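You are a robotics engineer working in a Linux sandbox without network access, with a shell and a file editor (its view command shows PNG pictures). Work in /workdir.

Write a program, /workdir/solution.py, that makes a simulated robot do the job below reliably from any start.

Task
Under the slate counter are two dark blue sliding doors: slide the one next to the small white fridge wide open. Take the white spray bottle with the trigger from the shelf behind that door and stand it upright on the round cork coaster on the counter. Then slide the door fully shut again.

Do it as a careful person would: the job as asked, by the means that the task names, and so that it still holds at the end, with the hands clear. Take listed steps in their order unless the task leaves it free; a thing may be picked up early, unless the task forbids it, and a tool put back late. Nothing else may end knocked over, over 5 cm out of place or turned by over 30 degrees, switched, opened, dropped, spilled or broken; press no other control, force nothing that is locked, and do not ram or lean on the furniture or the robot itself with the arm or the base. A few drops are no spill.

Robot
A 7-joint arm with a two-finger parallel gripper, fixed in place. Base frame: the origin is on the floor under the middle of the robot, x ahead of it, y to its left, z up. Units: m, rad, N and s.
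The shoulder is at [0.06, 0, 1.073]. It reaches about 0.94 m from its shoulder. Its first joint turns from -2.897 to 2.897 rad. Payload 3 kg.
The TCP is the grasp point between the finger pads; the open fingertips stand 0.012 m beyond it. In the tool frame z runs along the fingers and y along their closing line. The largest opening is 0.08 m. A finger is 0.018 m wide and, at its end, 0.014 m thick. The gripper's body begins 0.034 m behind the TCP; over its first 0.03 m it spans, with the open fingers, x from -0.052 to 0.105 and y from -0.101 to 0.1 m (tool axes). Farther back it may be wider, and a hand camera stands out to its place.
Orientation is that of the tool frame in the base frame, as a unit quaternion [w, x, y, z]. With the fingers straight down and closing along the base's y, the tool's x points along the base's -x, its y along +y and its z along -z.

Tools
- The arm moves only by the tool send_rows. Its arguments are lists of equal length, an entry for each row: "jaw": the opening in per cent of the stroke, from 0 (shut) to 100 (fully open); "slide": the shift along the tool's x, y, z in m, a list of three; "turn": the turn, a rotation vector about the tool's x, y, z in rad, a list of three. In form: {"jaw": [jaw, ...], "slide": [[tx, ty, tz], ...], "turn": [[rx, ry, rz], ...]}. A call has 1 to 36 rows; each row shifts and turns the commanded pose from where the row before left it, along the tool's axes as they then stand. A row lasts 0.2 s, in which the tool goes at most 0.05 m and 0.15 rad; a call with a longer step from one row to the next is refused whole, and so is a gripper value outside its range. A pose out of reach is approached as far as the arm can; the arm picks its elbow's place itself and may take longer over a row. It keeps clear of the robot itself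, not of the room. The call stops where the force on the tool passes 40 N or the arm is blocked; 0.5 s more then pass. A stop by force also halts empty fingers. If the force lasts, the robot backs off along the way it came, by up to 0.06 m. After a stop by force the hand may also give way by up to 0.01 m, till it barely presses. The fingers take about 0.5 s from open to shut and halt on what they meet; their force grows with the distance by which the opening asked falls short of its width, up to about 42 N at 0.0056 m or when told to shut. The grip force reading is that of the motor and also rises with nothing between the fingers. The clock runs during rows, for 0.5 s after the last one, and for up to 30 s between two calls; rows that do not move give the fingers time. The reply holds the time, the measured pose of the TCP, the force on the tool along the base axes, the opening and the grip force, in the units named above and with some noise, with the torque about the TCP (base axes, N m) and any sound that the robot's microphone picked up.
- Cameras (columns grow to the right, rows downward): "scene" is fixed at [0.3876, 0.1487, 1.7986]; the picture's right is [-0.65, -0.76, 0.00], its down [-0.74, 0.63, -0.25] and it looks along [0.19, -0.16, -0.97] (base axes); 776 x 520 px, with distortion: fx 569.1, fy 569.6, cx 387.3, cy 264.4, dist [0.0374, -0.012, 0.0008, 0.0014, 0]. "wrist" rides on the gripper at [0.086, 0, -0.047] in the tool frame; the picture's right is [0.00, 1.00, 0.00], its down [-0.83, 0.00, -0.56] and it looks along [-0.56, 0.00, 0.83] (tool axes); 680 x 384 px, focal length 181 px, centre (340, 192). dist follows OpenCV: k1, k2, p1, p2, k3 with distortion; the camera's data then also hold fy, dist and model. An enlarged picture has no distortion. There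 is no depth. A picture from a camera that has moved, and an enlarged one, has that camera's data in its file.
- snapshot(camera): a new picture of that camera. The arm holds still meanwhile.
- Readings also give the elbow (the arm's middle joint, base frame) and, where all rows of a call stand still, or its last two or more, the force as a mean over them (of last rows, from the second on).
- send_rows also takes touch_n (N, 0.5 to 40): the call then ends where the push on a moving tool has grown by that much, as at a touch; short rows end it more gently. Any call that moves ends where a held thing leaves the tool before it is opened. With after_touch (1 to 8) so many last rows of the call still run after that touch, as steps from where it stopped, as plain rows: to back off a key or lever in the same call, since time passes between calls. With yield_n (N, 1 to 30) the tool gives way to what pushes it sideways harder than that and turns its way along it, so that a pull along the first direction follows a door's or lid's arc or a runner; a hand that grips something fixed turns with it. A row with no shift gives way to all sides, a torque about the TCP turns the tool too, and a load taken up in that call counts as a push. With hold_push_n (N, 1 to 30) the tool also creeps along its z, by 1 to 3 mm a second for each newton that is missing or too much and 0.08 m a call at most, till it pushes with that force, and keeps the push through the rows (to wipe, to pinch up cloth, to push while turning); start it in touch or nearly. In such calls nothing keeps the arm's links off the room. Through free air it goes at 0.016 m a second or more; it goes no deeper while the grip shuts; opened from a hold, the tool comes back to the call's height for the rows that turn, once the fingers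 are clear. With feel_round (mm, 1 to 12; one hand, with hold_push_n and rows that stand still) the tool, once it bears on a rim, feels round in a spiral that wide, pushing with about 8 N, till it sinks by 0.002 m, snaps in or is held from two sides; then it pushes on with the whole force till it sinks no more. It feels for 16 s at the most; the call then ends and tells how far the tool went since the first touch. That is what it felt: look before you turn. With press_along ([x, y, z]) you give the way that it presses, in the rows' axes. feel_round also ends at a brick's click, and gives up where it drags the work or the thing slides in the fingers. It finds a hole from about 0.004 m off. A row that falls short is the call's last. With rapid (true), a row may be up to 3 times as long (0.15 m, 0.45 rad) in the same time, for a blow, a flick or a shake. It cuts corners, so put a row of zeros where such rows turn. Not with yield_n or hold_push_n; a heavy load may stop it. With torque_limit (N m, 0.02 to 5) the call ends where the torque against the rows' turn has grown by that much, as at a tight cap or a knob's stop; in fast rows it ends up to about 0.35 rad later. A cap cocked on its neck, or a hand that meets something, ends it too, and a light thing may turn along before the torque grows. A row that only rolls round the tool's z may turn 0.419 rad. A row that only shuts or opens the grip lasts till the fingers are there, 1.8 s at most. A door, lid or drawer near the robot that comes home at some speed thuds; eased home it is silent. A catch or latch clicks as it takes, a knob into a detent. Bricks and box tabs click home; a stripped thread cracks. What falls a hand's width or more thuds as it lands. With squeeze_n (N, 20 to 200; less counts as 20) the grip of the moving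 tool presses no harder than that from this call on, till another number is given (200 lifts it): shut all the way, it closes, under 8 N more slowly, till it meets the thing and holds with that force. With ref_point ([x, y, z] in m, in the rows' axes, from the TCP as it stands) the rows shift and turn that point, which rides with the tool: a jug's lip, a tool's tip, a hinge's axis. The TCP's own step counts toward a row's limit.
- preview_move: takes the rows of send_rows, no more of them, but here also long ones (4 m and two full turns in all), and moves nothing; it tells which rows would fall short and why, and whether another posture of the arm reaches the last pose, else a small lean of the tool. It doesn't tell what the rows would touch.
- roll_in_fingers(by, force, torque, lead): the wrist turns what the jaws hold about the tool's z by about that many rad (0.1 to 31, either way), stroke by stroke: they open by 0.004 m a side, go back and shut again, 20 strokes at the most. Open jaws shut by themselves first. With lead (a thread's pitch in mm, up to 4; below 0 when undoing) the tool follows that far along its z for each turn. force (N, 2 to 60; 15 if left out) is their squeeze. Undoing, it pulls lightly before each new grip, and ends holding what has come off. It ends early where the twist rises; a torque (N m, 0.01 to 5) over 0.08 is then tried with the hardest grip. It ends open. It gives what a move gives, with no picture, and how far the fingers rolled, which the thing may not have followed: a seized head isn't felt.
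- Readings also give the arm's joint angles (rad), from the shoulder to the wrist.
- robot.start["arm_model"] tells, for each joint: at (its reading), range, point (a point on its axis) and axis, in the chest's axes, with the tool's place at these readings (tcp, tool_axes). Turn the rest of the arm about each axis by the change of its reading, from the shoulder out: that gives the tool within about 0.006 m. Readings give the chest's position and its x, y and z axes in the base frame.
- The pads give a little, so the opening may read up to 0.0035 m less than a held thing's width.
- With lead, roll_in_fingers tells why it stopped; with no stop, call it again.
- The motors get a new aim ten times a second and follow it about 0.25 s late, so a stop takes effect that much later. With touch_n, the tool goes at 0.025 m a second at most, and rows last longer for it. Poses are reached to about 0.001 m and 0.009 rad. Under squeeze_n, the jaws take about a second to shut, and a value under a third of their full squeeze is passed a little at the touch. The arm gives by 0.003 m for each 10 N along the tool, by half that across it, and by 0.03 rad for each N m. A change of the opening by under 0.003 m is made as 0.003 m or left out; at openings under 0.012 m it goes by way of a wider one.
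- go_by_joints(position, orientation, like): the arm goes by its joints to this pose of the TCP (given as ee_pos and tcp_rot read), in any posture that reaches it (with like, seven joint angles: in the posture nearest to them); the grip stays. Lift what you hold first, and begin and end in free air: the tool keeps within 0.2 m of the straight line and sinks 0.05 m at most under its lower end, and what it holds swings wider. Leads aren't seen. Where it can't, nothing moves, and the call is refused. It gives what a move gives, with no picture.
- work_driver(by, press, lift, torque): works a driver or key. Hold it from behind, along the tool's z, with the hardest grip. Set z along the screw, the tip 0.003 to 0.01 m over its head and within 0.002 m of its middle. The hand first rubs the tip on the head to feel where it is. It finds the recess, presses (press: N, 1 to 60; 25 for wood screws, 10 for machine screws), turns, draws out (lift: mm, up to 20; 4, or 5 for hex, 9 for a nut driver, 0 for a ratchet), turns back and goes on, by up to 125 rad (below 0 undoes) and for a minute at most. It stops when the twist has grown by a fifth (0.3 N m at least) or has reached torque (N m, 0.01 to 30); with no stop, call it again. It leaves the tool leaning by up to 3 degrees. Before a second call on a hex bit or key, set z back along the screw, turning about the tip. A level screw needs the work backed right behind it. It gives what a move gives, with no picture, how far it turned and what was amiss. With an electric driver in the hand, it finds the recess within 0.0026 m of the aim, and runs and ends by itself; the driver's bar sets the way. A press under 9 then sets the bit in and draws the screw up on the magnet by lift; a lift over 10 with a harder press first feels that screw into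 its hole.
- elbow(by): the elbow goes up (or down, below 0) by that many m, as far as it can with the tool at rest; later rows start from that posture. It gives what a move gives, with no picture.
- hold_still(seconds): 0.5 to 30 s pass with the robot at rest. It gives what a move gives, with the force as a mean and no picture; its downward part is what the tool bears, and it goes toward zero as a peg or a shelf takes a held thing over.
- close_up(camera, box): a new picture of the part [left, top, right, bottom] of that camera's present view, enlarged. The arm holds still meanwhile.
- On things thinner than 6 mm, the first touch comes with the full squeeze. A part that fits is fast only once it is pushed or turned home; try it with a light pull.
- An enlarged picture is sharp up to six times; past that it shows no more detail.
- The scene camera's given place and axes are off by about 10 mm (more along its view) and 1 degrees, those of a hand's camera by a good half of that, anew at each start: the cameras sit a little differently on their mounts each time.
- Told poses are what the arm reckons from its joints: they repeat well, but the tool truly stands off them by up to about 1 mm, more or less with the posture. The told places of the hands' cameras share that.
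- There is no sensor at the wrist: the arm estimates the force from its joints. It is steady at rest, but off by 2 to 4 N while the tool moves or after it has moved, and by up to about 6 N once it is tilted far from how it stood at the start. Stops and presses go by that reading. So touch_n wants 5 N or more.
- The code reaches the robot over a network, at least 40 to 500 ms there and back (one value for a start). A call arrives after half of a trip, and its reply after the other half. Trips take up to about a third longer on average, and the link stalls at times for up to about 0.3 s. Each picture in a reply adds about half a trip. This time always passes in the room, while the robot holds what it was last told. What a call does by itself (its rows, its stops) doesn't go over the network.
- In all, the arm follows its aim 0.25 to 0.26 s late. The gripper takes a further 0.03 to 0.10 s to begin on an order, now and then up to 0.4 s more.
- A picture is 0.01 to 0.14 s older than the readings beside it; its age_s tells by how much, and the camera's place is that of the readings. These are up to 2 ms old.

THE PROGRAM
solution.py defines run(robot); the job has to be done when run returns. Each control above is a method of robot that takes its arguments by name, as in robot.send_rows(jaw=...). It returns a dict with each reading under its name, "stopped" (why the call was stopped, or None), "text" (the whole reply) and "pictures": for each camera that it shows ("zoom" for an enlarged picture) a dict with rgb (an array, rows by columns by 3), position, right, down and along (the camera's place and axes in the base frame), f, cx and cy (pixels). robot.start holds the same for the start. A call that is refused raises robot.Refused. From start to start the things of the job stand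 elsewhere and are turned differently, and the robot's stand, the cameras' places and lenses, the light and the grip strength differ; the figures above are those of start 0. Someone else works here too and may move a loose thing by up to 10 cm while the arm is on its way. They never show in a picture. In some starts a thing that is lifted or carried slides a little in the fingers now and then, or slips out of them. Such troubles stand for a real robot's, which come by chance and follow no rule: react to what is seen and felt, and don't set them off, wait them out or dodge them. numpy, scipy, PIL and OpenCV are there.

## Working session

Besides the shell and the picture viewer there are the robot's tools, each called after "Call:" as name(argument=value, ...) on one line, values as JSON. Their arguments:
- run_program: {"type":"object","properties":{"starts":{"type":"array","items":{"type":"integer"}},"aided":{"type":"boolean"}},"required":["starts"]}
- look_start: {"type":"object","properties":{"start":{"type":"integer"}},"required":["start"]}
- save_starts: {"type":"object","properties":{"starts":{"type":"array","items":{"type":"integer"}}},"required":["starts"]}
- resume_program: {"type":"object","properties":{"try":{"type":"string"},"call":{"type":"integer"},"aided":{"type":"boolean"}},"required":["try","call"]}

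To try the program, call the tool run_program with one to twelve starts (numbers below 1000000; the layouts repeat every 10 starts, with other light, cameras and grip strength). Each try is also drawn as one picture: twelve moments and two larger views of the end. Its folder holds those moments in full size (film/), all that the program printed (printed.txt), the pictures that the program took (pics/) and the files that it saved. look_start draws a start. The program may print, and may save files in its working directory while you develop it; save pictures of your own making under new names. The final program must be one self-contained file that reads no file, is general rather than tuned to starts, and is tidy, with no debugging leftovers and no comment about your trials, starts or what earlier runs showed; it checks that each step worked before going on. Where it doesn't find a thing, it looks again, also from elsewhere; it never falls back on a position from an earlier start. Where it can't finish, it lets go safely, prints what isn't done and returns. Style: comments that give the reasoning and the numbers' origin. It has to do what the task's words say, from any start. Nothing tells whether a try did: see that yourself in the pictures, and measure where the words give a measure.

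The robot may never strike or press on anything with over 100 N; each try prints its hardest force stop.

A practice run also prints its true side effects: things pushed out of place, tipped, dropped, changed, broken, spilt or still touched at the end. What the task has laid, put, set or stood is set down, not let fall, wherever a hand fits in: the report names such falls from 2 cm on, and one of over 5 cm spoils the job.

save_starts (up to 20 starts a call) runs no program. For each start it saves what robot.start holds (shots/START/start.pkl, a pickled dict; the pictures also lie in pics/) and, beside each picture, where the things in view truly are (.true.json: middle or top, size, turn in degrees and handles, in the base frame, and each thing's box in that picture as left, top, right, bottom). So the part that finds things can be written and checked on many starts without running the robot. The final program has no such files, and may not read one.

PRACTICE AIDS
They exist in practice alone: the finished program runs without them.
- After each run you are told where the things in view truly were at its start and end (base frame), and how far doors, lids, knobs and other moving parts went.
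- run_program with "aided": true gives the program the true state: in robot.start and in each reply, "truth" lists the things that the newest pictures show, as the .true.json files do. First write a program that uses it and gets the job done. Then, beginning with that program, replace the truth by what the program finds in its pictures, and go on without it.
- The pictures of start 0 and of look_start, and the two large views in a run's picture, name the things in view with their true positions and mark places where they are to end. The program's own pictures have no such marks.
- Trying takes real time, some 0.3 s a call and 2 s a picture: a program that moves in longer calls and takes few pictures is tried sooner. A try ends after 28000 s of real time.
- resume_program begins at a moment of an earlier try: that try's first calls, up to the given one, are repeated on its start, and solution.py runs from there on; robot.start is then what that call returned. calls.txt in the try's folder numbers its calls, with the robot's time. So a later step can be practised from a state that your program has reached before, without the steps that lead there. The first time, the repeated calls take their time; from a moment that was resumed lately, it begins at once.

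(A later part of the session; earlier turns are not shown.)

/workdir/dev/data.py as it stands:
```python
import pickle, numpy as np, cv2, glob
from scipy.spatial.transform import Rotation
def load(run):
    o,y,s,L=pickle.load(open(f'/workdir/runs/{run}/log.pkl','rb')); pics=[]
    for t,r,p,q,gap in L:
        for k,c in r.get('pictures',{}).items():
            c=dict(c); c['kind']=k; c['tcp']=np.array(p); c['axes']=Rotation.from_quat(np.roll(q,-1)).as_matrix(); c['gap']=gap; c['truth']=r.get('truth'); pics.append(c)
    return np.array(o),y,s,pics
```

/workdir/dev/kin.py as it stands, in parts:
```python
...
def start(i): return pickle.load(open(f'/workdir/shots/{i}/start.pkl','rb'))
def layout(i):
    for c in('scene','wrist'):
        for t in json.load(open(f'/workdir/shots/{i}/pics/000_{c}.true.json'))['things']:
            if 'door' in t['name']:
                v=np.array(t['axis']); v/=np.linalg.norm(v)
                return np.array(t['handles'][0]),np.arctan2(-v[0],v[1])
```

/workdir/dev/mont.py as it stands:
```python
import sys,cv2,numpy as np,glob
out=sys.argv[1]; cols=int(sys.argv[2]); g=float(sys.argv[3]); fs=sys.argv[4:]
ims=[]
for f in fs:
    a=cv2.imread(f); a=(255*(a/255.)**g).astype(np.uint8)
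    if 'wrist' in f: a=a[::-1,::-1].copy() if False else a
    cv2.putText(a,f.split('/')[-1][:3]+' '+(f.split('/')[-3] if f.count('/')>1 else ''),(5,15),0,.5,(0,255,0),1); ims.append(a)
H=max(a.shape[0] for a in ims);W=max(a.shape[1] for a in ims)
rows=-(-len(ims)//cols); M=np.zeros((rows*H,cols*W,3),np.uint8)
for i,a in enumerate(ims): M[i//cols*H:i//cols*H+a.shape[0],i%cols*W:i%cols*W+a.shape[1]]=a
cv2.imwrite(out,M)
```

View /workdir/dev/m.png

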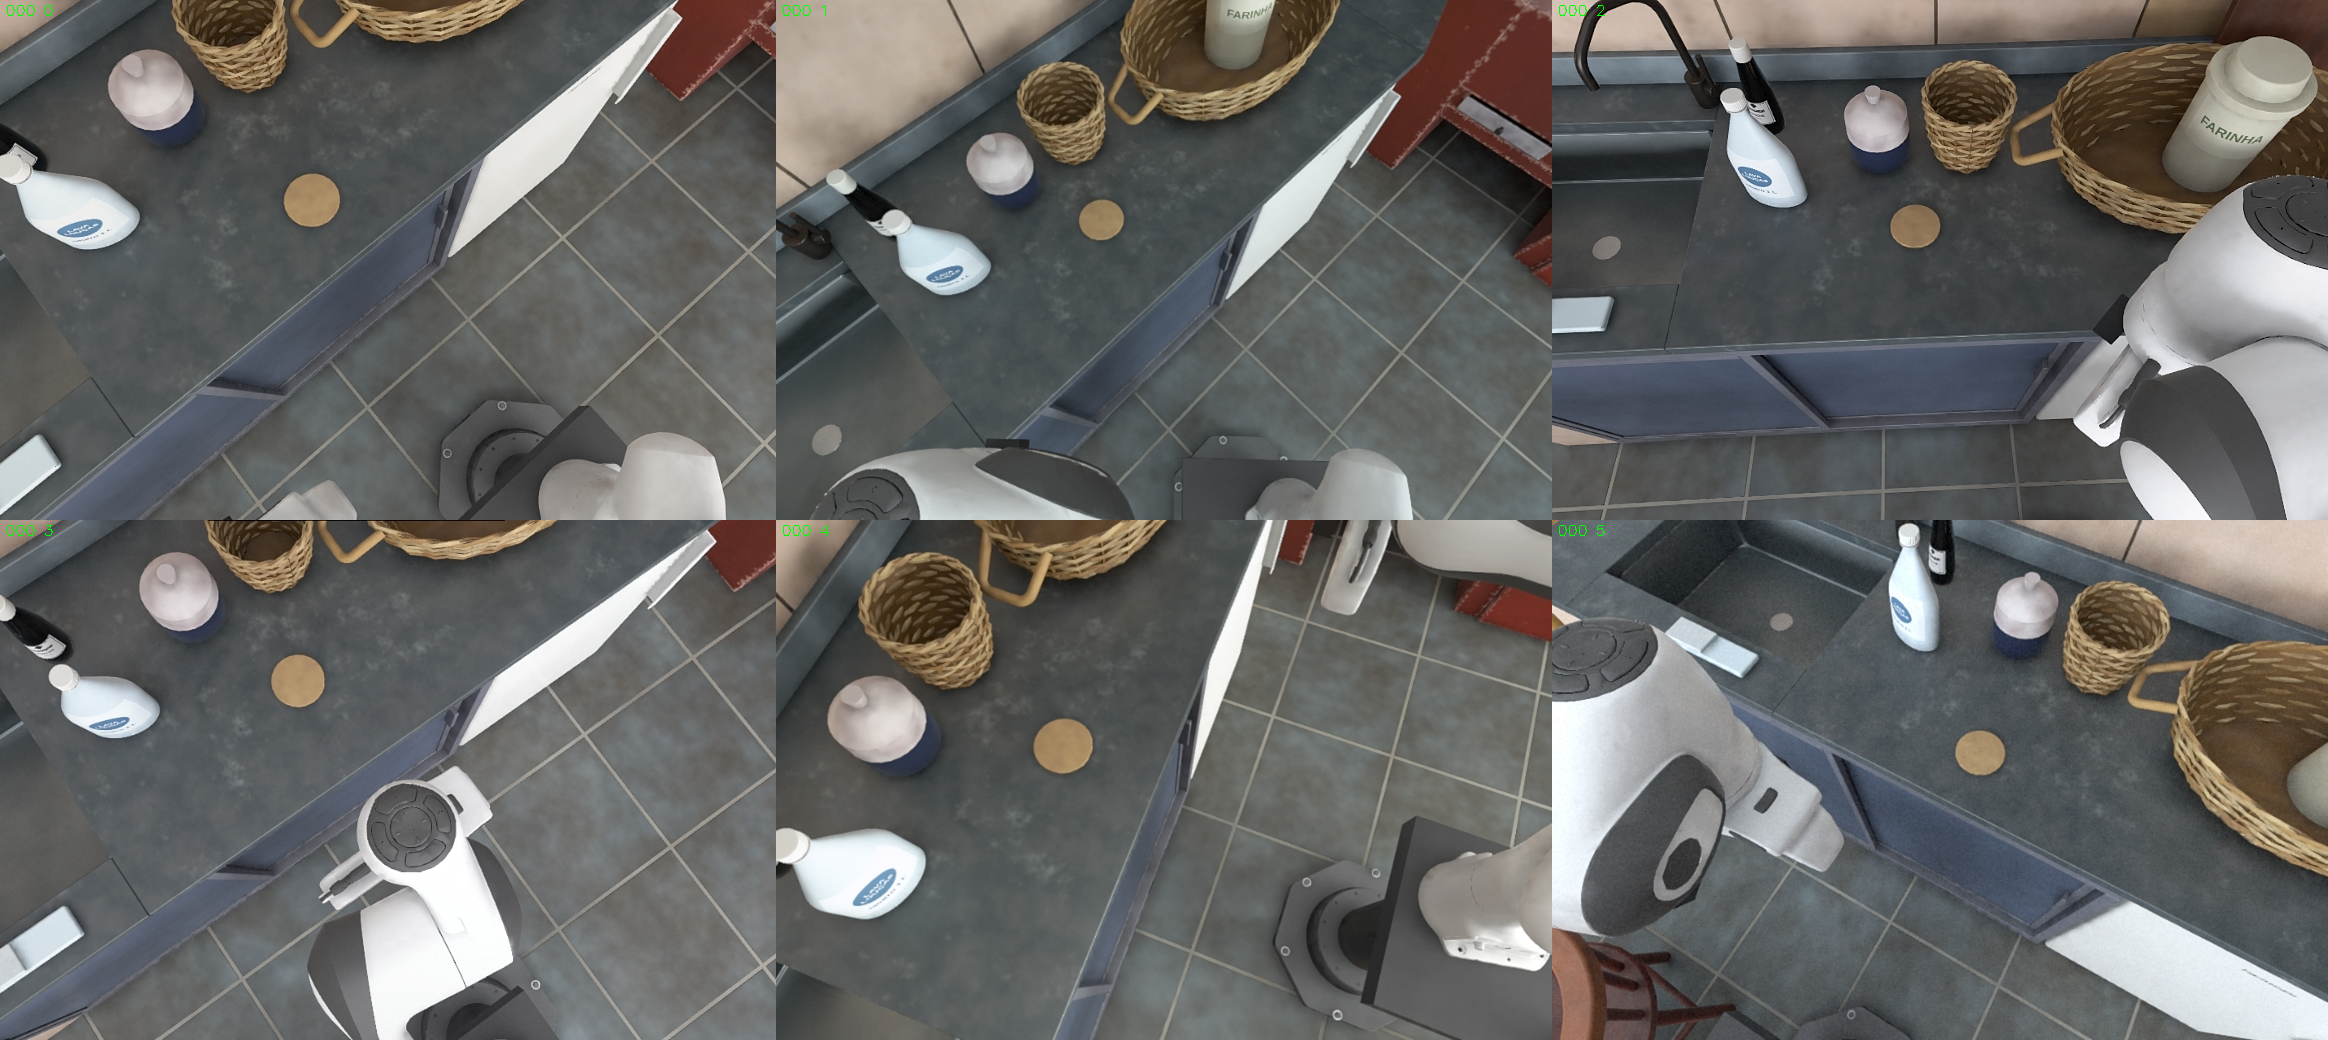

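View /workdir/dev/wr.png

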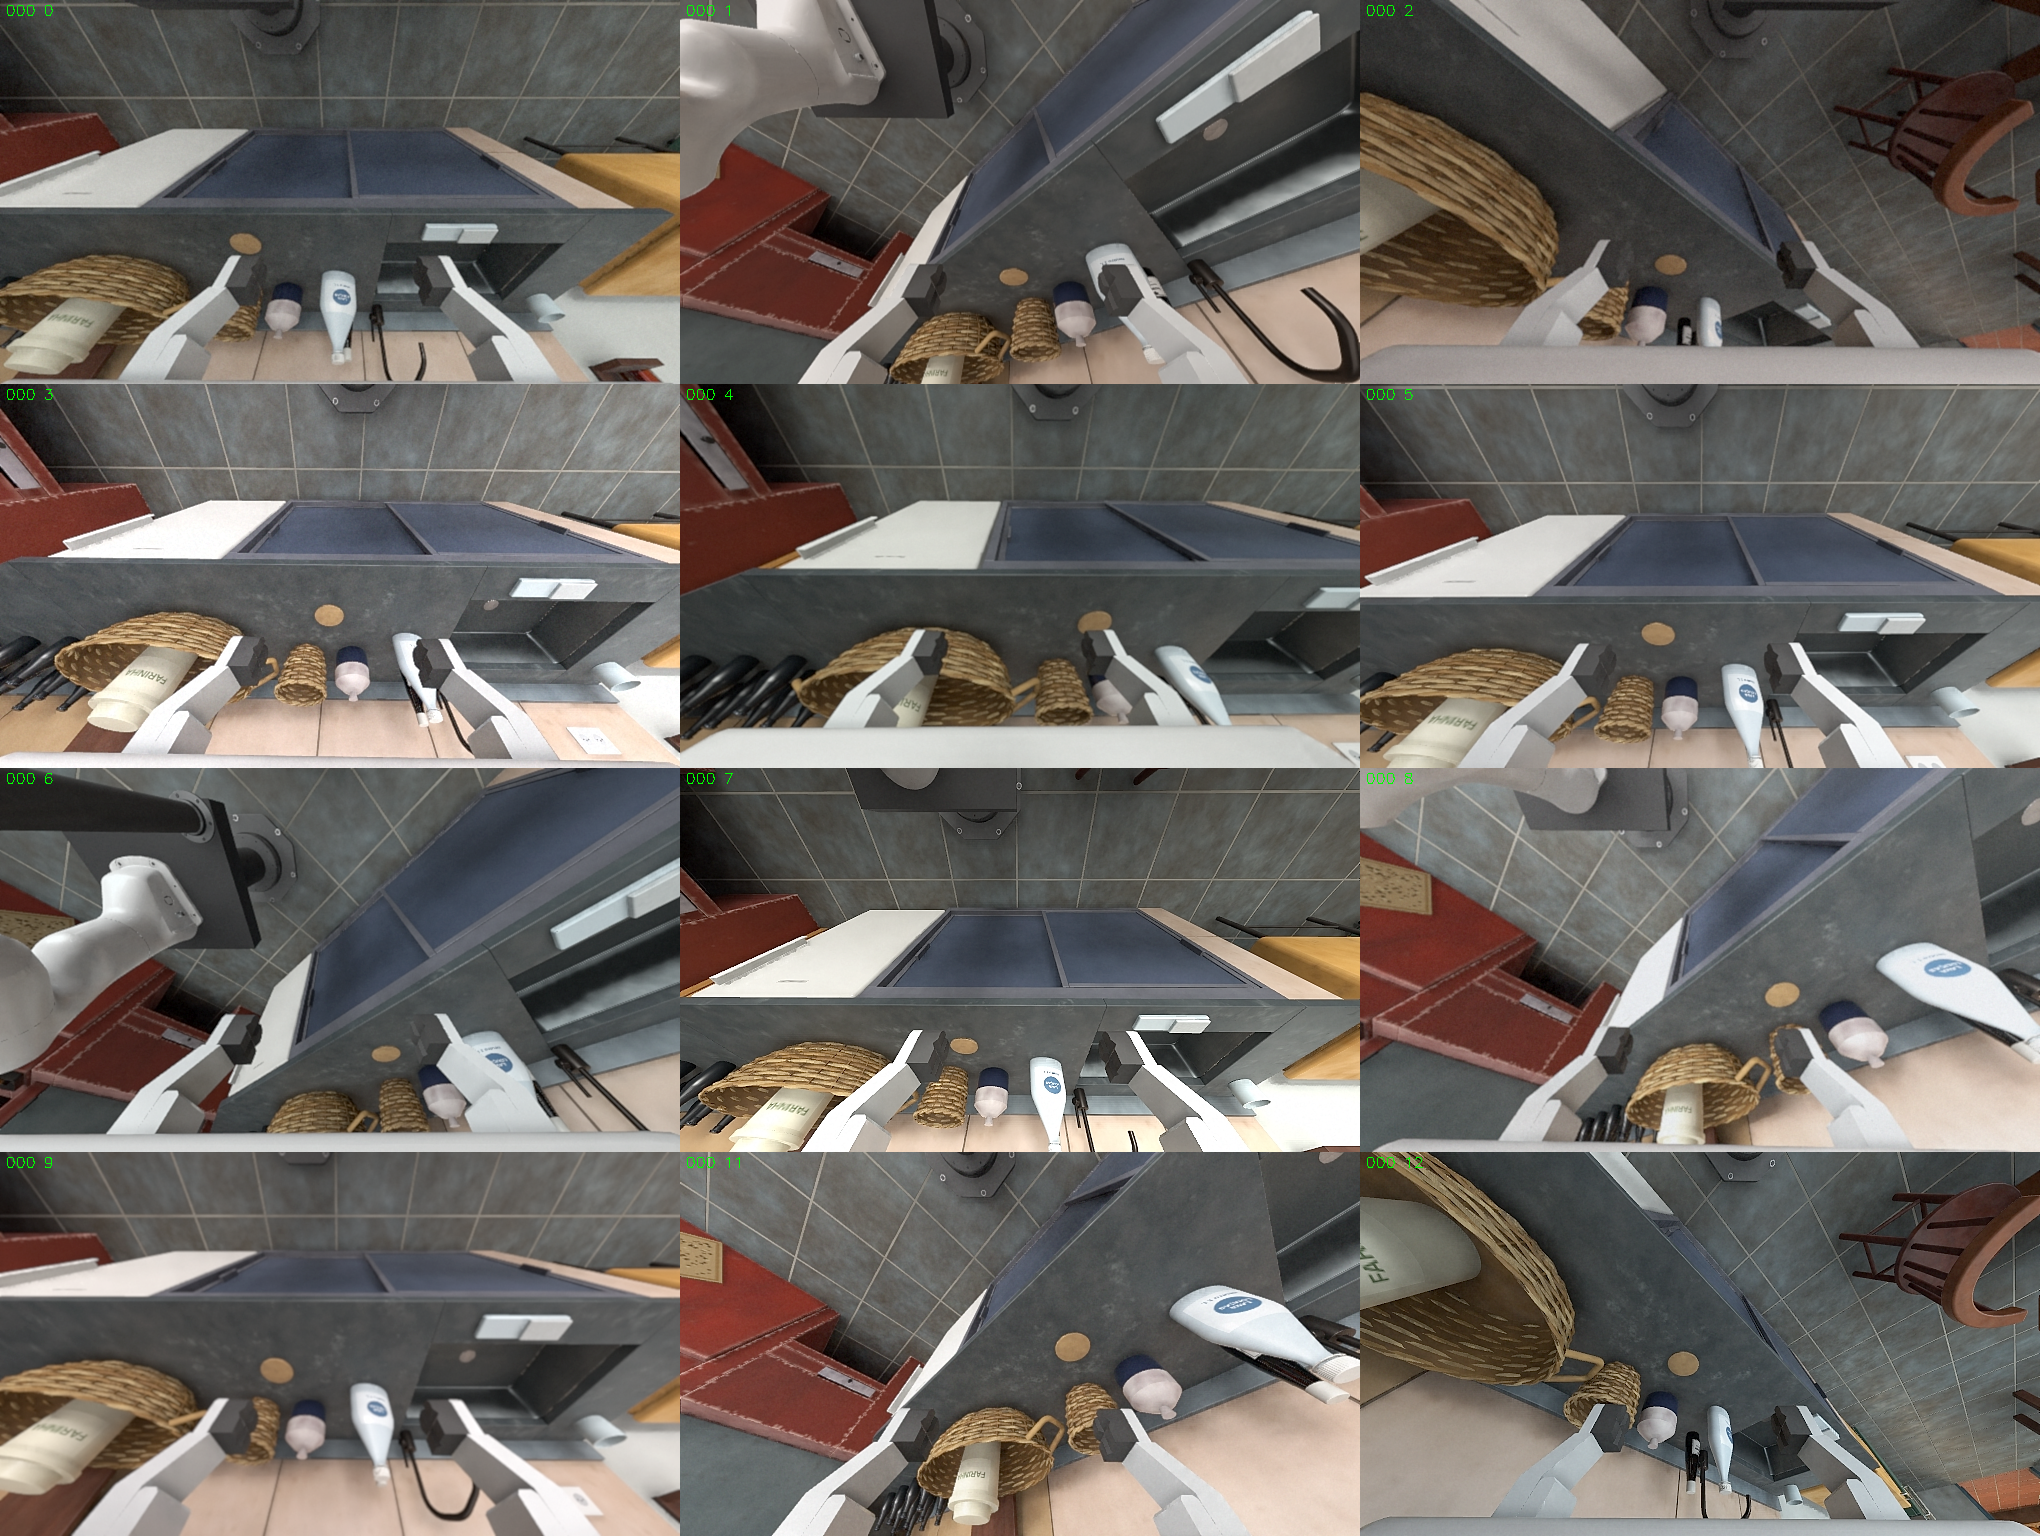

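```bash
cd /workdir; python3 - <<'E'
import sys; sys.path.insert(0,'dev')
import data, cv2, numpy as np
for run in ['006_start1','006_start5']:
    o,y,s,pics=data.load(run)
    for i,c in enumerate(pics):
        cy,sy=np.cos(y),np.sin(y); R=np.array([[cy,-sy,0],[sy,cy,0],[0,0,1]])
        print(run,i,c['kind'],c['rgb'].shape,np.round((c['tcp']-o)@R,3),np.round(c['axes'][:,2]@R,2),c['gap'],c['f'],c['cx'],c['cy'])
        cv2.imwrite(f'/tmp/{run}_{i}.png',c['rgb'][...,::-1])
print(pics[0].keys())
E
python3 dev/mont.py dev/m.png 3 0.7 /tmp/006_start1_{0,2,3,4,5,6,7}.png /tmp/006_start5_{2,4,5,6,7}.png
```

```text
006_start1 0 wrist (384, 680, 3) [0.   0.25 1.15] [ 0.34  0.01 -0.94] 0.0799 180.9 340.0 192.0
006_start1 1 scene (520, 776, 3) [0.   0.25 1.15] [ 0.34  0.01 -0.94] 0.0799 451.3 387.3 264.4
006_start1 2 wrist (384, 680, 3) [-0.17  0.25  0.65] [ 1.  0. -0.] 0.0799 180.9 340.0 192.0
006_start1 3 zoom (384, 680, 3) [-0.17  0.25  0.65] [ 1.  0. -0.] 0.0799 439.4 340.0 -43.6
006_start1 4 wrist (384, 680, 3) [-0.09  -0.     0.599] [ 1.    0.   -0.09] 0.0238 180.9 340.0 192.0
006_start1 5 wrist (384, 680, 3) [-0.023  0.54   0.601] [ 1.    0.   -0.08] 0.0221 180.9 340.0 192.0
006_start1 6 wrist (384, 680, 3) [-0.08   0.25   0.629] [ 1. -0. -0.] 0.0799 180.9 340.0 192.0
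006_start1 7 wrist (384, 680, 3) [-0.08   0.12   0.629] [ 1. -0.  0.] 0.0799 180.9 340.0 192.0
006_start5 0 wrist (384, 680, 3) [0.   0.25 1.15] [ 0.34  0.01 -0.94] 0.0801 180.9 340.0 192.0
006_start5 1 scene (520, 776, 3) [0.   0.25 1.15] [ 0.34  0.01 -0.94] 0.0801 464.2 387.3 264.4
006_start5 2 wrist (384, 680, 3) [-0.17  0.25  0.65] [1. 0. 0.] 0.0801 180.9 340.0 192.0
006_start5 3 zoom (384, 680, 3) [-0.17  0.25  0.65] [1. 0. 0.] 0.0801 439.4 340.0 -43.6
006_start5 4 wrist (384, 680, 3) [-0.091  0.     0.6  ] [ 1.    0.   -0.09] 0.0242 180.9 340.0 192.0
006_start5 5 wrist (384, 680, 3) [-0.102  0.539  0.603] [ 1.    0.02 -0.09] 0.0221 180.9 340.0 192.0
006_start5 6 wrist (384, 680, 3) [-0.08  0.25  0.63] [1. 0. 0.] 0.0798 180.9 340.0 192.0
006_start5 7 wrist (384, 680, 3) [-0.081  0.12   0.63 ] [1. 0. 0.] 0.0798 180.9 340.0 192.0
dict_keys(['position', 'right', 'down', 'along', 'f', 'cx', 'cy', 'age_s', 'rgb', 'kind', 'tcp', 'axes', 'gap', 'truth'])
```

View /workdir/dev/m.png

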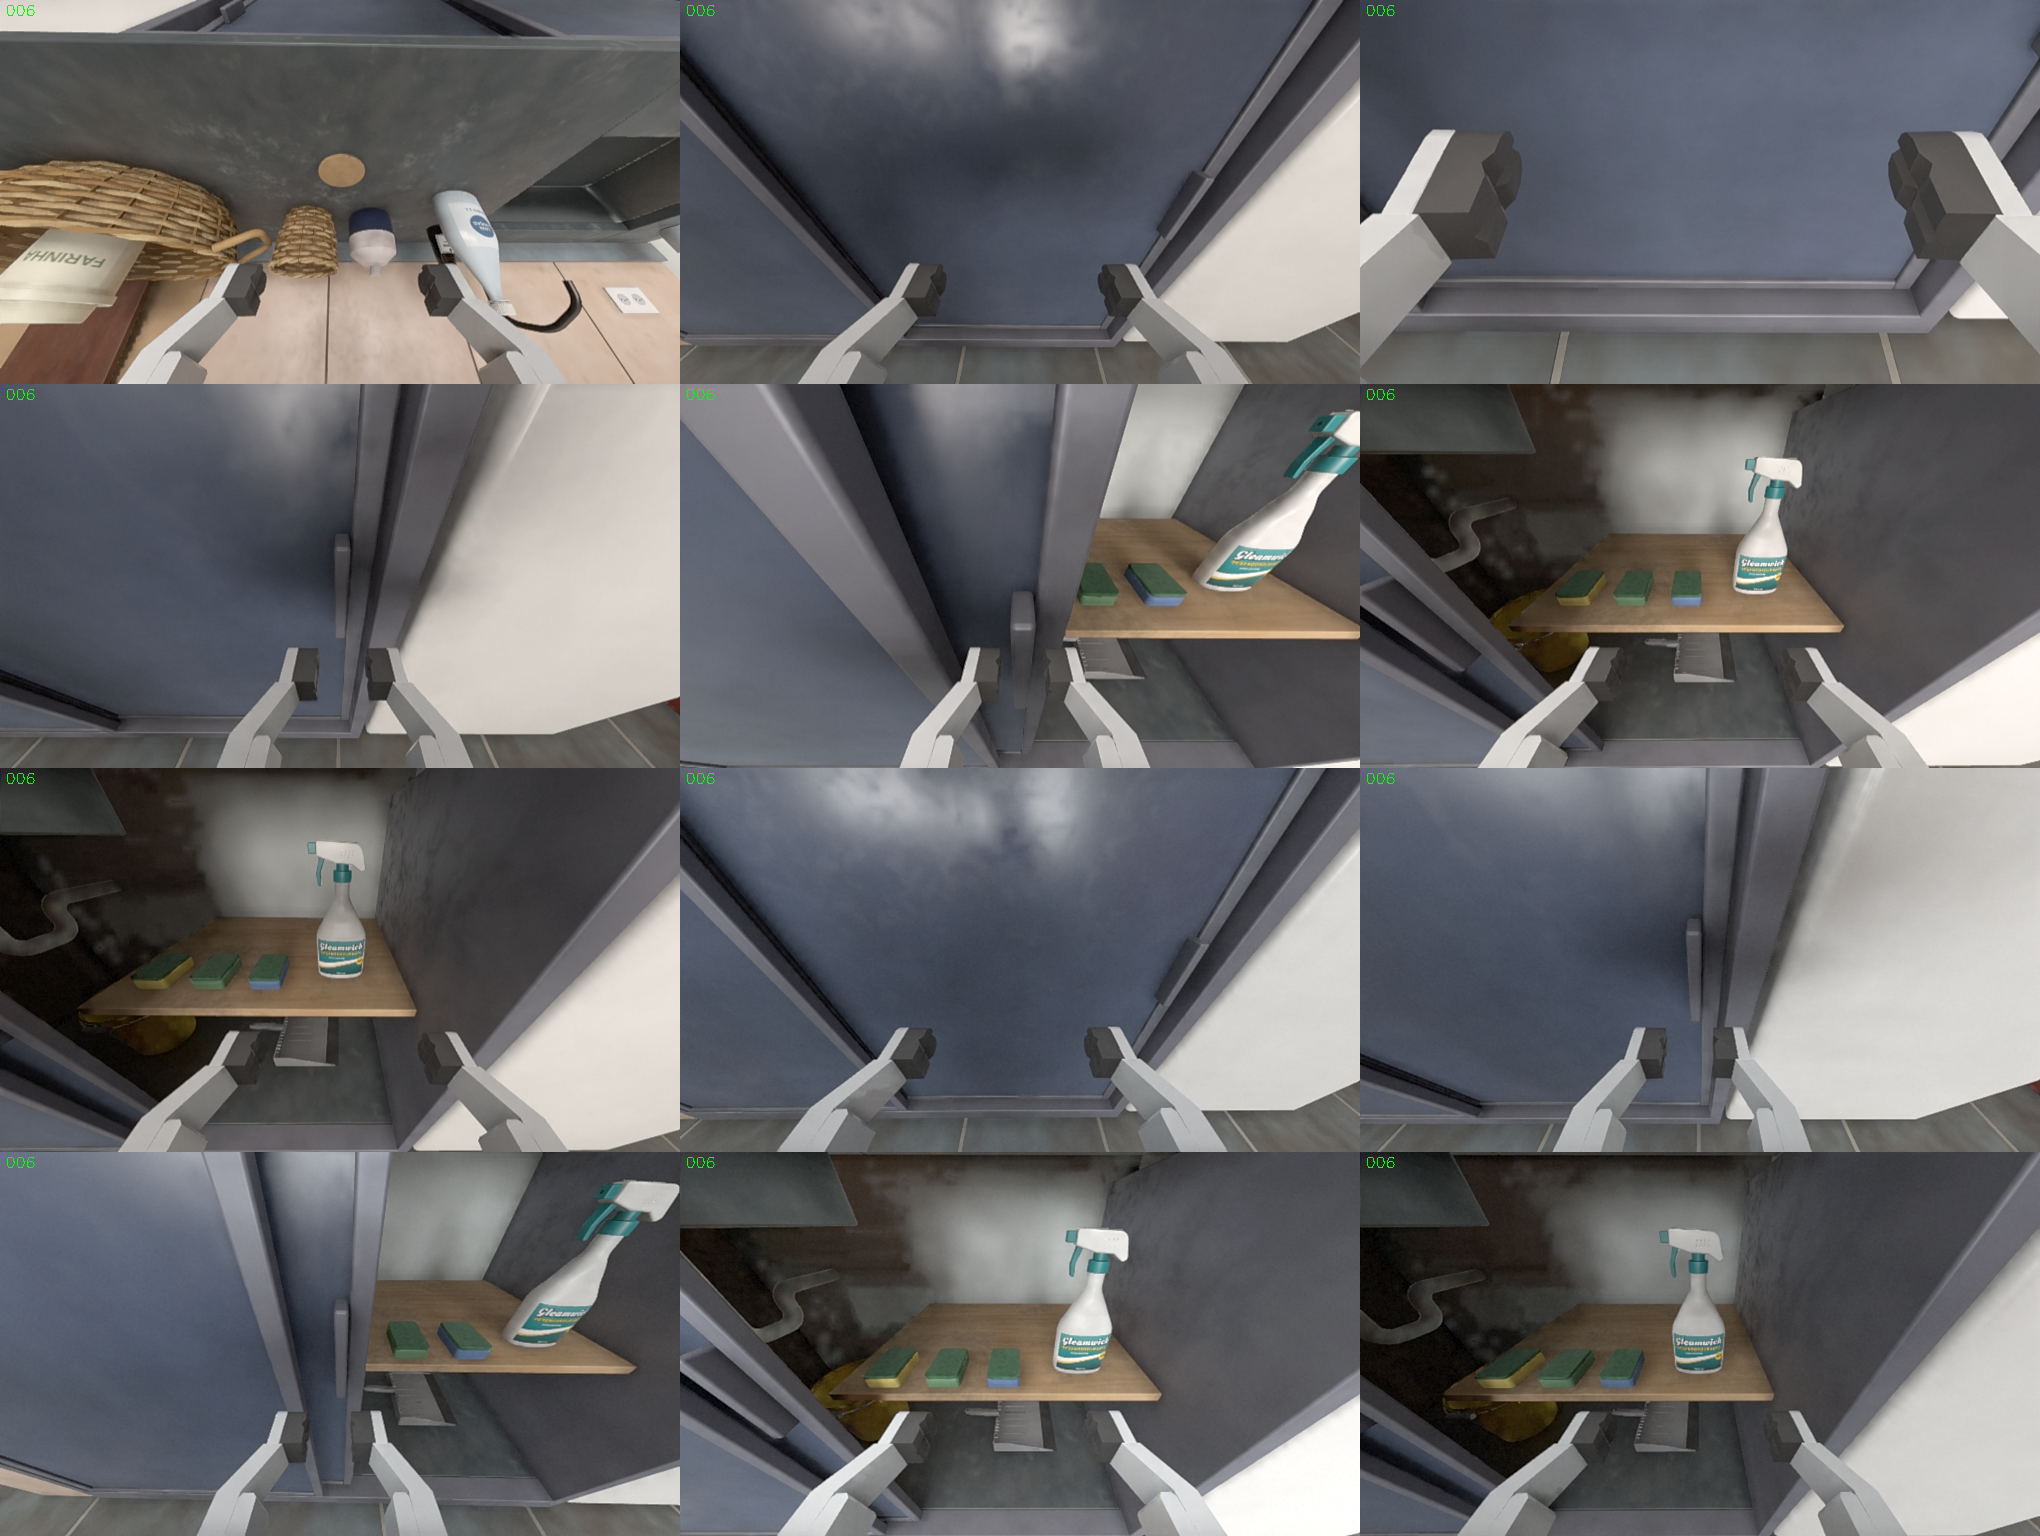

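Call:
save_starts(starts=[20,21,22,23,24,25,26,27,28,29,30,31,32,33,34,35,36,37,38,39])

```text
shots/20: start.pkl, pics/000_scene.true.json, pics/000_wrist.true.json
shots/21: start.pkl, pics/000_scene.true.json, pics/000_wrist.true.json
shots/22: start.pkl, pics/000_scene.true.json, pics/000_wrist.true.json
shots/23: start.pkl, pics/000_scene.true.json, pics/000_wrist.true.json
shots/24: start.pkl, pics/000_scene.true.json, pics/000_wrist.true.json
shots/25: start.pkl, pics/000_scene.true.json, pics/000_wrist.true.json
shots/26: start.pkl, pics/000_scene.true.json, pics/000_wrist.true.json
shots/27: start.pkl, pics/000_scene.true.json, pics/000_wrist.true.json
shots/28: start.pkl, pics/000_scene.true.json, pics/000_wrist.true.json
shots/29: start.pkl, pics/000_scene.true.json, pics/000_wrist.true.json
shots/30: start.pkl, pics/000_scene.true.json, pics/000_wrist.true.json
shots/31: start.pkl, pics/000_scene.true.json, pics/000_wrist.true.json
shots/32: start.pkl, pics/000_scene.true.json, pics/000_wrist.true.json
shots/33: start.pkl, pics/000_scene.true.json, pics/000_wrist.true.json
shots/34: start.pkl, pics/000_scene.true.json, pics/000_wrist.true.json
shots/35: start.pkl, pics/000_scene.true.json, pics/000_wrist.true.json
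shots/36: start.pkl, pics/000_scene.true.json, pics/000_wrist.true.json
shots/37: start.pkl, pics/000_scene.true.json, pics/000_wrist.true.json
shots/38: start.pkl, pics/000_scene.true.json, pics/000_wrist.true.json
shots/39: start.pkl, pics/000_scene.true.json, pics/000_wrist.true.json
```

```bash
cd /workdir; cp dev/part_arm.py dev/old_arm.py; cat > dev/p0_head.py <<'E'
import cv2
import numpy as np
from scipy.optimize import minimize
from scipy.spatial.transform import Rotation

deg = np.radians
IN, LEFT, UP = np.eye(3)


class Trouble(Exception):
    """A step did not work."""


def vec(*values):
    return np.array(values, float)


def rz(angle):
    c, s, o = np.cos(angle), np.sin(angle), np.zeros(np.shape(angle))
    return np.stack([c, -s, o, s, c, o, o, o, o + 1], -1).reshape(o.shape + (3, 3))


def ry(angle):
    c, s, o = np.cos(angle), np.sin(angle), np.zeros(np.shape(angle))
    return np.stack([c, o, s, o, o + 1, o, -s, o, c], -1).reshape(o.shape + (3, 3))


def wrap(angle):
    return (angle + np.pi) % (2 * np.pi) - np.pi


def turned(rotation_vector):
    return Rotation.from_rotvec(rotation_vector).as_matrix()


def hand(yaw=0.0, pitch=0.0, roll=0.0):
    """Tool axes: level, facing the counter, camera on top; then turned left, dipped and rolled (degrees)."""
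    return rz(deg(yaw)) @ ry(deg(pitch + 90)) @ rz(deg(roll + 180))


def line(*corners, step=0.03):
    """Points along a polyline, at most `step` apart."""
    points = [corners[0]]
    for a, b in zip(corners, corners[1:]):
        points.extend(np.linspace(a, b, 1 + max(1, int(np.ceil(np.linalg.norm(b - a) / step))))[1:])
    return points


E
cat > dev/p1_arm.py <<'E'
def box(u0, u1, v0, v1, z0, z1):
    return [[u0, v0, z0], [u1, v1, z1]]


ROOM = np.array([
    box(-0.025, 1, -2, 2, 0.87, 0.91),      # counter slab
    box(-0.02, 0.04, -2, 2, 0.825, 0.9),    # rail under it
    box(-0.025, 1, -2, -0.032, 0, 0.9),     # fridge and frame post
    box(-0.08, 0, -0.68, -0.55, 0.3, 0.9),  # fridge handle
    box(-0.02, 1, 0.51, 2, 0, 0.9),         # both doors, when open
    box(0.09, 1, -2, 2, 0, 0.40),           # under the shelf
    box(0.30, 1, -2, 2, 0.9, 1.25),         # things along the wall
    box(0.23, 1, 0.47, 2, 0.9, 1.2),        # dish soap
    box(0.15, 1, -2, 0.08, 0.9, 1.25),      # big basket
    box(0.55, 1, -2, 2, 0, 3),              # wall
    box(-3, 1, -2, -1.0, 0, 3),             # stove
    box(-1.1, -0.58, 0.66, 1.15, 0, 0.95),  # chair
])
CLOSED_ROOM = np.vstack([ROOM, [box(-0.02, 1, -2, 2, 0, 0.9)]])
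STAND = np.array([box(-0.21, 0.17, -0.15, 0.22, 0.69, 0.745), box(-0.08, 0.08, -0.05, 0.11, 0, 0.7),
                  box(-0.2, -0.14, 0.14, 0.2, 0.7, 2.5), box(-0.04, 0.14, -0.08, 0.08, 0.7, 1.14)])


def box_distance(points, boxes):
    d = np.maximum(boxes[:, 0] - points[..., None, :], points[..., None, :] - boxes[:, 1])
    return (np.linalg.norm(np.maximum(d, 0), axis=-1) + np.minimum(d.max(-1), 0)).min(-1)


class Arm:
    UPPER, FORE, TOOL = vec(0.0825, 0, 0.316), vec(-0.0825, 0, 0.384), vec(-0.088, 0, 0.207)
    STRETCHED = np.arctan2(UPPER[0], UPPER[2]) - np.arctan2(FORE[0], FORE[2])
    # Rows: index into frames(), centre in that frame, radius.
    LINKS = [(0, -0.07, 0, -0.11, 0.065), (0, 0, -0.055, 0, 0.068), (0, 0, 0, 0, 0.068), (0, 0, 0.055, 0, 0.068),
             (1, -0.07, 0, 0.09, 0.062), (2, 0, 0, -0.22, 0.06), (2, 0, 0.04, -0.17, 0.048),
             (2, 0, 0.07, -0.115, 0.04), (2, 0, 0.082, -0.06, 0.046), (2, 0, 0.075, 0, 0.057),
             (2, 0, 0.035, 0, 0.057), (2, 0, -0.008, 0, 0.055), (3, -0.088, 0, -0.04, 0.048),
             (3, -0.088, 0, 0.01, 0.05), (3, -0.088, 0, 0.06, 0.05), (4, 0.04, -0.045, -0.125, 0.036)]
    HAND = [(4, 0, y, -0.067, 0.038) for y in (-0.072, -0.025, 0.025, 0.072)] + [
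        (4, 0.088, 0, -0.066, 0.024), (4, 0, 0.045, -0.01, 0.024), (4, 0, -0.045, -0.01, 0.024)]

    def __init__(self, start):
        self.low, self.high = np.array(start["arm_model"]["range"]).T
        self.shoulder = np.array(start["chest position"]) + start["arm_model"]["point"][0]
        self.origin, self.yaw = np.zeros(3), 0.0
        self.room, self.load = CLOSED_ROOM, []
        self.dice = np.random.default_rng(0)

    def to_base(self, points):
        return points @ rz(-self.yaw) + self.origin

    def to_room(self, points):
        return (points - self.origin) @ rz(self.yaw)

    def frames(self, q):
        """(place, axes) of upper arm, elbow, forearm, wrist and tool, for any stack of postures."""
        upper = rz(q[..., 0] - self.yaw) @ ry(q[..., 1]) @ rz(q[..., 2])
        bent = upper @ ry(q[..., 3])
        fore = bent @ rz(q[..., 4])
        last = fore @ ry(q[..., 5])
        elbow = self.to_room(self.shoulder) + upper @ self.UPPER
        wrist = elbow + bent @ self.FORE
        return (elbow, upper), (elbow, bent), (wrist, fore), (wrist, last), (wrist + last @ self.TOOL, last @ rz(q[..., 6]))

    def postures(self, place, axes):
        """All postures for a tool pose: the last joint is swept, the other six follow in closed form."""
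        q7 = np.arange(self.low[6], self.high[6], 0.03)
        last = axes @ rz(-q7)
        reach = place - last @ self.TOOL - self.to_room(self.shoulder)
        a, b = np.linalg.norm(self.UPPER), np.linalg.norm(self.FORE)
        with np.errstate(invalid="ignore"):  # out of reach gives NaN, which the last line drops
            q4 = self.STRETCHED + np.arccos(((reach ** 2).sum(1) - a * a - b * b) / (2 * a * b))
            d4 = ry(-q4) @ self.UPPER + self.FORE
            d6 = np.einsum("nji,nj->ni", last, reach)
            spread = np.arccos(d4[:, 2] / np.hypot(d6[:, 0], d6[:, 2]))
        found = []
        for side in (1, -1):
            q6 = wrap(side * spread - np.arctan2(d6[:, 0], d6[:, 2]))
            d5 = np.einsum("nij,nj->ni", ry(q6), d6)
            q5 = wrap(np.arctan2(0, d4[:, 0]) - np.arctan2(d5[:, 1], d5[:, 0]))
            r = rz(self.yaw) @ last @ ry(-q6) @ rz(-q5) @ ry(-q4)
            for s in (1, -1):
                found.append(np.stack([np.arctan2(s * r[:, 1, 2], s * r[:, 0, 2]), s * np.arccos(r[:, 2, 2].clip(-1, 1)),
                                       np.arctan2(s * r[:, 2, 1], -s * r[:, 2, 0]), q4, q5, q6, q7], 1))
        q = np.vstack(found)
        return q[self.slack(q) > 0.03]

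    def slack(self, q):
        """Angle left to the nearest joint limit or to the stretched elbow."""
        return np.minimum(np.minimum(q - self.low, self.high - q).min(-1), q[..., 3] - self.STRETCHED)

    def clearance(self, q, with_hand=True):
        """Least distance of arm, hand and load from the room, the stand and the arm itself."""
        frames, balls = self.frames(q), self.LINKS + self.HAND + self.load
        centres = np.stack([frames[k][0] + frames[k][1] @ vec(x, y, z) for k, x, y, z, _ in balls], -2)
        radii, n = np.array(balls)[:, 4], len(self.LINKS)
        room = (box_distance(centres, self.room) - radii)[..., :None if with_hand else n]
        stand = box_distance(self.to_base(centres[..., 1:, :]), STAND) - radii[1:]
        own = np.linalg.norm(centres[..., :8, None, :] - centres[..., None, n:, :], axis=-1) - radii[:8, None] - radii[n:]
        return np.minimum(np.minimum(room.min(-1), stand.min(-1)), own.min((-1, -2)))

    def tracks(self, poses, with_hand=True):
        """The cheapest chain of postures along the poses, for each posture at the first one: [(cost, chain)]."""
        costs = chains = None
        for place, axes in poses[::-1]:
            q = self.postures(place, axes)
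            clear = self.clearance(q, with_hand)
            q, clear = q[clear > 0.008], clear[clear > 0.008]
            strain = ((0.04 - clear).clip(0) / 0.01) ** 2 + ((0.3 - self.slack(q)).clip(0) / 0.1) ** 2
            if chains is None:
                costs, chains = strain, q[:, None]
            else:
                jumps = np.abs(q[:, None] - chains[:, 0]).max(-1)
                ahead = np.where(jumps < 0.3, costs + 30 * jumps ** 2, np.inf)
                costs = strain + ahead.min(1)
                chains = np.concatenate([q[:, None], chains[ahead.argmin(1)]], 1)[costs < np.inf]
                costs = costs[costs < np.inf]
            if not len(costs):
                return []
        return list(zip(costs / len(poses), chains))

    def righted(self, q, up):
        """The nearby posture in which the tool's direction `up` is vertical (Newton steps)."""
        for _ in range(2):
            axes = self.frames(q + np.vstack([np.zeros(7), 1e-4 * np.eye(7)]))[-1][1]
            lean = (axes @ up)[:, :2]
            q = q - np.linalg.pinv((lean[1:] - lean[0]).T / 1e-4, 0.05) @ lean[0]
        return q

    def advance(self, a, b, safe, up, most=60):
        """Postures from a towards b in steps of 0.15 rad, as far as they are safe; b is the last if it was reached."""
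        steps, q = [], a
        while len(steps) < most and q is not b:
            left = np.linalg.norm(b - q)
            q = b if left < 0.2 else q + (b - q) * 0.15 / left
            if up is not None and q is not b:
                q = self.righted(q, up)
            if np.linalg.norm(b - q) > left - 0.03 and q is not b:
                break
            steps.append(q)
        good = safe(np.array(steps)) if steps else []
        return steps[:int(np.argmin(np.append(good, False)))]

    def route(self, start, goals, margin, up=None):
        """Postures from start to one of the goals (RRT-connect, then short cuts), or None."""
        ends = np.vstack([start, goals])
        tight = np.minimum(self.clearance(ends), margin) - 0.004

        def safe(q):
            # Near an end that has less room than the margin, the demand grows from what that end has.
            need = (tight + 0.04 * np.linalg.norm(q[:, None] - ends, axis=-1)).min(1).clip(None, margin)
            return (self.clearance(q) > need) & (np.minimum(q - self.low, self.high - q).min(1) > 0.02)

        trees = [([start], [None]), (list(goals), [None] * len(goals))]

        def grow(tree, aim, most):
            nodes, parents = tree
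            at = int(np.linalg.norm(np.array(nodes) - aim, axis=1).argmin())
            for q in self.advance(nodes[at], aim, safe, up, most):
                nodes.append(q)
                parents.append(at)
                at = len(nodes) - 1
            return at

        def branch(tree, at):
            return [] if at is None else [tree[0][at]] + branch(tree, tree[1][at])

        for turn in range(1200):
            one, other = trees[turn % 2], trees[1 - turn % 2]
            tip = grow(one, self.dice.uniform(self.low, self.high), 6) if turn else 0
            meet = grow(other, one[0][tip], 60)
            if other[0][meet] is one[0][tip]:
                path = branch(one, tip)[::-1] + branch(other, meet)[1:]
                break
        else:
            return None
        path = path[::-1] if turn % 2 else path
        for _ in range(80 if turn else 0):
            i, j = sorted(self.dice.choice(len(path), 2, replace=False))
            cut = self.advance(path[i], path[j], safe, up)
            if cut and cut[-1] is path[j] and len(cut) <= j - i:
                path[i + 1:j + 1] = cut
        return path


E
cat > dev/off.py <<'E'
import sys,time,pickle,numpy as np
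sys.path.insert(0,'/workdir/dev')
import kin
for f in ('p0_head','p1_arm'): exec(open(f'/workdir/dev/{f}.py').read())
np.set_printoptions(precision=2,suppress=True,linewidth=200)
def arm_of(i):
    s=kin.start(i); a=Arm(s); h,y=kin.layout(i); a.origin=h*[1,1,0]; a.yaw=y; return a,np.array(s['joint angles'])
BOT={0:(.198,.119),1:(.232,.119),2:(.213,.138),3:(.212,.132),5:(.195,.118),7:(.192,.118),9:(.212,.105),4:(.21,.12),6:(.21,.12),8:(.21,.12)}
E
cat > dev/an3.py <<'E'
exec(open('/workdir/dev/off.py').read())
for i in range(10):
    a,q0=arm_of(i); t=time.time(); out=[]
    for z in (0.52,0.56,0.6):
        for p in (0,5,10):
            poses=[(x,hand(0,p)) for x in line(vec(-.07,0,z),vec(-.008,0,z),vec(-.008,.54,z),vec(-.05,.54,z))]
            tr=a.tracks(poses,False)
            if tr:
                c,ch=min(tr,key=lambda x:x[0]); out.append((round(c,2),z,p,round(a.clearance(ch,False).min(),3),round(a.slack(ch).min(),2),ch[0],ch[-1]))
    out.sort(key=lambda x:x[0])
    print(i,len(out),'%.1fs'%(time.time()-t)); 
    for o in out[:2]: print('   ',*o)
E
python3 dev/an3.py
```

```text
0 3 0.4s
    1.48 0.6 0 0.077 0.07 [ 0.37  1.63 -0.59  1.96 -2.79  1.78  0.7 ] [ 0.97  1.37 -0.18  1.66 -2.2   1.37  0.01]
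    1.57 0.6 5 0.073 0.05 [ 0.45  1.64 -0.63  1.99 -2.8   1.69  0.76] [ 1.05  1.35 -0.26  1.69 -2.15  1.21  0.04]
1 2 0.1s
    2.08 0.52 10 0.019 0.03 [-0.15  1.49 -0.06  1.57  2.19  1.39  0.1 ] [ 0.37  1.7   0.46  1.98  2.8   1.72 -0.62]
    2.45 0.56 0 0.008 0.07 [-0.21  1.46 -0.04  1.62  2.15  1.57  0.07] [ 0.44  1.65  0.42  2.03  2.77  1.93 -0.59]
2 1 0.1s
    0.97 0.6 10 0.018 0.06 [ 0.12  1.34 -0.32  2.3  -2.44  1.54  0.55] [ 0.3   1.57  0.07  1.01 -1.93  1.22 -0.56]
3 6 0.4s
    1.03 0.6 0 0.077 0.09 [-0.81  1.42  0.03  1.48  2.31  1.38  0.16] [-0.47  1.62  0.61  1.83  2.73  1.58 -0.68]
    1.1 0.6 5 0.073 0.07 [-0.89  1.38  0.12  1.5   2.23  1.23  0.13] [-0.54  1.63  0.66  1.86  2.75  1.48 -0.74]
4 3 0.4s
    1.48 0.6 0 0.077 0.07 [ 0.37  1.63 -0.59  1.96 -2.79  1.78  0.7 ] [ 0.97  1.37 -0.18  1.66 -2.2   1.37  0.01]
    1.57 0.6 5 0.073 0.05 [ 0.45  1.64 -0.63  1.99 -2.8   1.69  0.76] [ 1.05  1.35 -0.26  1.68 -2.15  1.21  0.04]
5 0 0.3s
6 6 0.3s
    0.62 0.6 5 0.073 0.14 [ 1.42  1.56 -0.56  2.04 -2.68  1.58  0.7 ] [ 1.68  1.41 -0.05  1.41 -2.2   1.25 -0.23]
    0.63 0.6 0 0.077 0.15 [ 1.33  1.56 -0.51  2.01 -2.67  1.69  0.64] [ 1.6   1.46  0.05  1.38 -2.3   1.4  -0.26]
7 3 0.4s
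    1.48 0.6 0 0.077 0.07 [ 0.37  1.63 -0.59  1.96 -2.79  1.78  0.7 ] [ 0.97  1.37 -0.18  1.66 -2.2   1.37  0.01]
    1.57 0.6 5 0.073 0.05 [ 0.45  1.64 -0.63  1.99 -2.8   1.69  0.76] [ 1.05  1.35 -0.26  1.68 -2.15  1.21  0.04]
8 3 0.4s
    1.43 0.6 0 0.04 0.06 [ 1.16  1.66 -0.58  2.02 -2.76  1.86  0.73] [ 1.78  1.34 -0.14  1.75 -2.18  1.43  0.04]
    1.53 0.6 5 0.042 0.05 [ 1.21  1.64 -0.61  2.06 -2.8   1.77  0.76] [ 1.85  1.31 -0.22  1.78 -2.14  1.27  0.07]
9 0 0.4s
```

```bash
cd /workdir; sed -i 's/for z in (0.52,0.56,0.6)/for z in (0.56,0.6,0.618)/; s/for p in (0,5,10)/for p in (-10,-5,0,5,10)/' dev/an3.py; python3 dev/an3.py
```

```text
0 10 0.8s
    1.11 0.618 -5 0.08 0.08 [ 0.35  1.62 -0.57  1.97 -2.75  1.87  0.7 ] [ 0.97  1.37 -0.16  1.68 -2.2   1.47  0.01]
    1.17 0.618 0 0.077 0.08 [ 0.44  1.63 -0.62  2.01 -2.74  1.77  0.76] [ 1.04  1.33 -0.24  1.71 -2.15  1.32  0.04]
1 2 0.2s
    2.2 0.56 -5 0.021 0.06 [-0.22  1.52 -0.04  1.56  2.14  1.66  0.07] [ 0.53  1.67  0.38  1.98  2.8   2.03 -0.53]
    2.45 0.56 0 0.008 0.07 [-0.21  1.46 -0.04  1.62  2.15  1.57  0.07] [ 0.44  1.65  0.42  2.03  2.77  1.93 -0.59]
2 2 0.2s
    0.82 0.618 5 0.019 0.09 [ 0.34  1.42 -0.39  2.3  -2.25  1.48  0.67] [ 0.33  1.56  0.03  1.04 -1.93  1.29 -0.53]
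    0.97 0.6 10 0.018 0.06 [ 0.12  1.34 -0.32  2.3  -2.44  1.54  0.55] [ 0.3   1.57  0.07  1.01 -1.93  1.22 -0.56]
3 13 0.7s
    0.81 0.618 0 0.077 0.1 [-0.94  1.38  0.16  1.52  2.2   1.3   0.1 ] [-0.51  1.6   0.63  1.88  2.73  1.58 -0.71]
    0.82 0.618 -5 0.08 0.11 [-0.8   1.41  0.01  1.5   2.34  1.49  0.16] [-0.43  1.59  0.58  1.84  2.72  1.68 -0.65]
4 10 0.8s
    1.12 0.618 -5 0.08 0.08 [ 0.35  1.62 -0.57  1.97 -2.75  1.87  0.7 ] [ 0.97  1.37 -0.16  1.68 -2.2   1.47  0.01]
    1.17 0.618 0 0.077 0.07 [ 0.44  1.63 -0.62  2.01 -2.74  1.77  0.76] [ 1.04  1.34 -0.24  1.71 -2.15  1.32  0.04]
5 0 0.6s
6 13 0.7s
    0.41 0.618 0 0.077 0.16 [ 1.37  1.53 -0.54  2.06 -2.66  1.68  0.67] [ 1.73  1.41 -0.1   1.43 -2.17  1.31 -0.2 ]
    0.45 0.618 5 0.067 0.16 [ 1.46  1.53 -0.59  2.09 -2.68  1.57  0.73] [ 1.83  1.38 -0.22  1.45 -2.06  1.14 -0.17]
7 10 0.8s
    1.12 0.618 -5 0.08 0.08 [ 0.35  1.62 -0.57  1.97 -2.75  1.87  0.7 ] [ 0.97  1.37 -0.16  1.68 -2.2   1.47  0.01]
    1.18 0.618 0 0.077 0.07 [ 0.44  1.63 -0.62  2.01 -2.74  1.77  0.76] [ 1.04  1.34 -0.24  1.71 -2.15  1.32  0.04]
8 10 0.8s
    1.15 0.618 0 0.04 0.09 [ 1.2   1.63 -0.6   2.07 -2.75  1.86  0.76] [ 1.78  1.29 -0.14  1.81 -2.19  1.43  0.04]
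    1.21 0.618 -5 0.032 0.09 [ 1.1   1.63 -0.55  2.03 -2.77  1.96  0.7 ] [ 1.7   1.33 -0.06  1.78 -2.24  1.59  0.01]
9 2 0.7s
    1.66 0.618 -5 0.08 0.03 [-0.93  1.33  0.15  1.84  2.24  1.56 -0.11] [-0.26  1.68  0.65  1.84  2.81  1.82 -0.74]
    1.73 0.618 -10 0.082 0.04 [-0.86  1.38  0.09  1.79  2.29  1.7  -0.08] [-0.17  1.67  0.6   1.79  2.83  1.91 -0.68]
```

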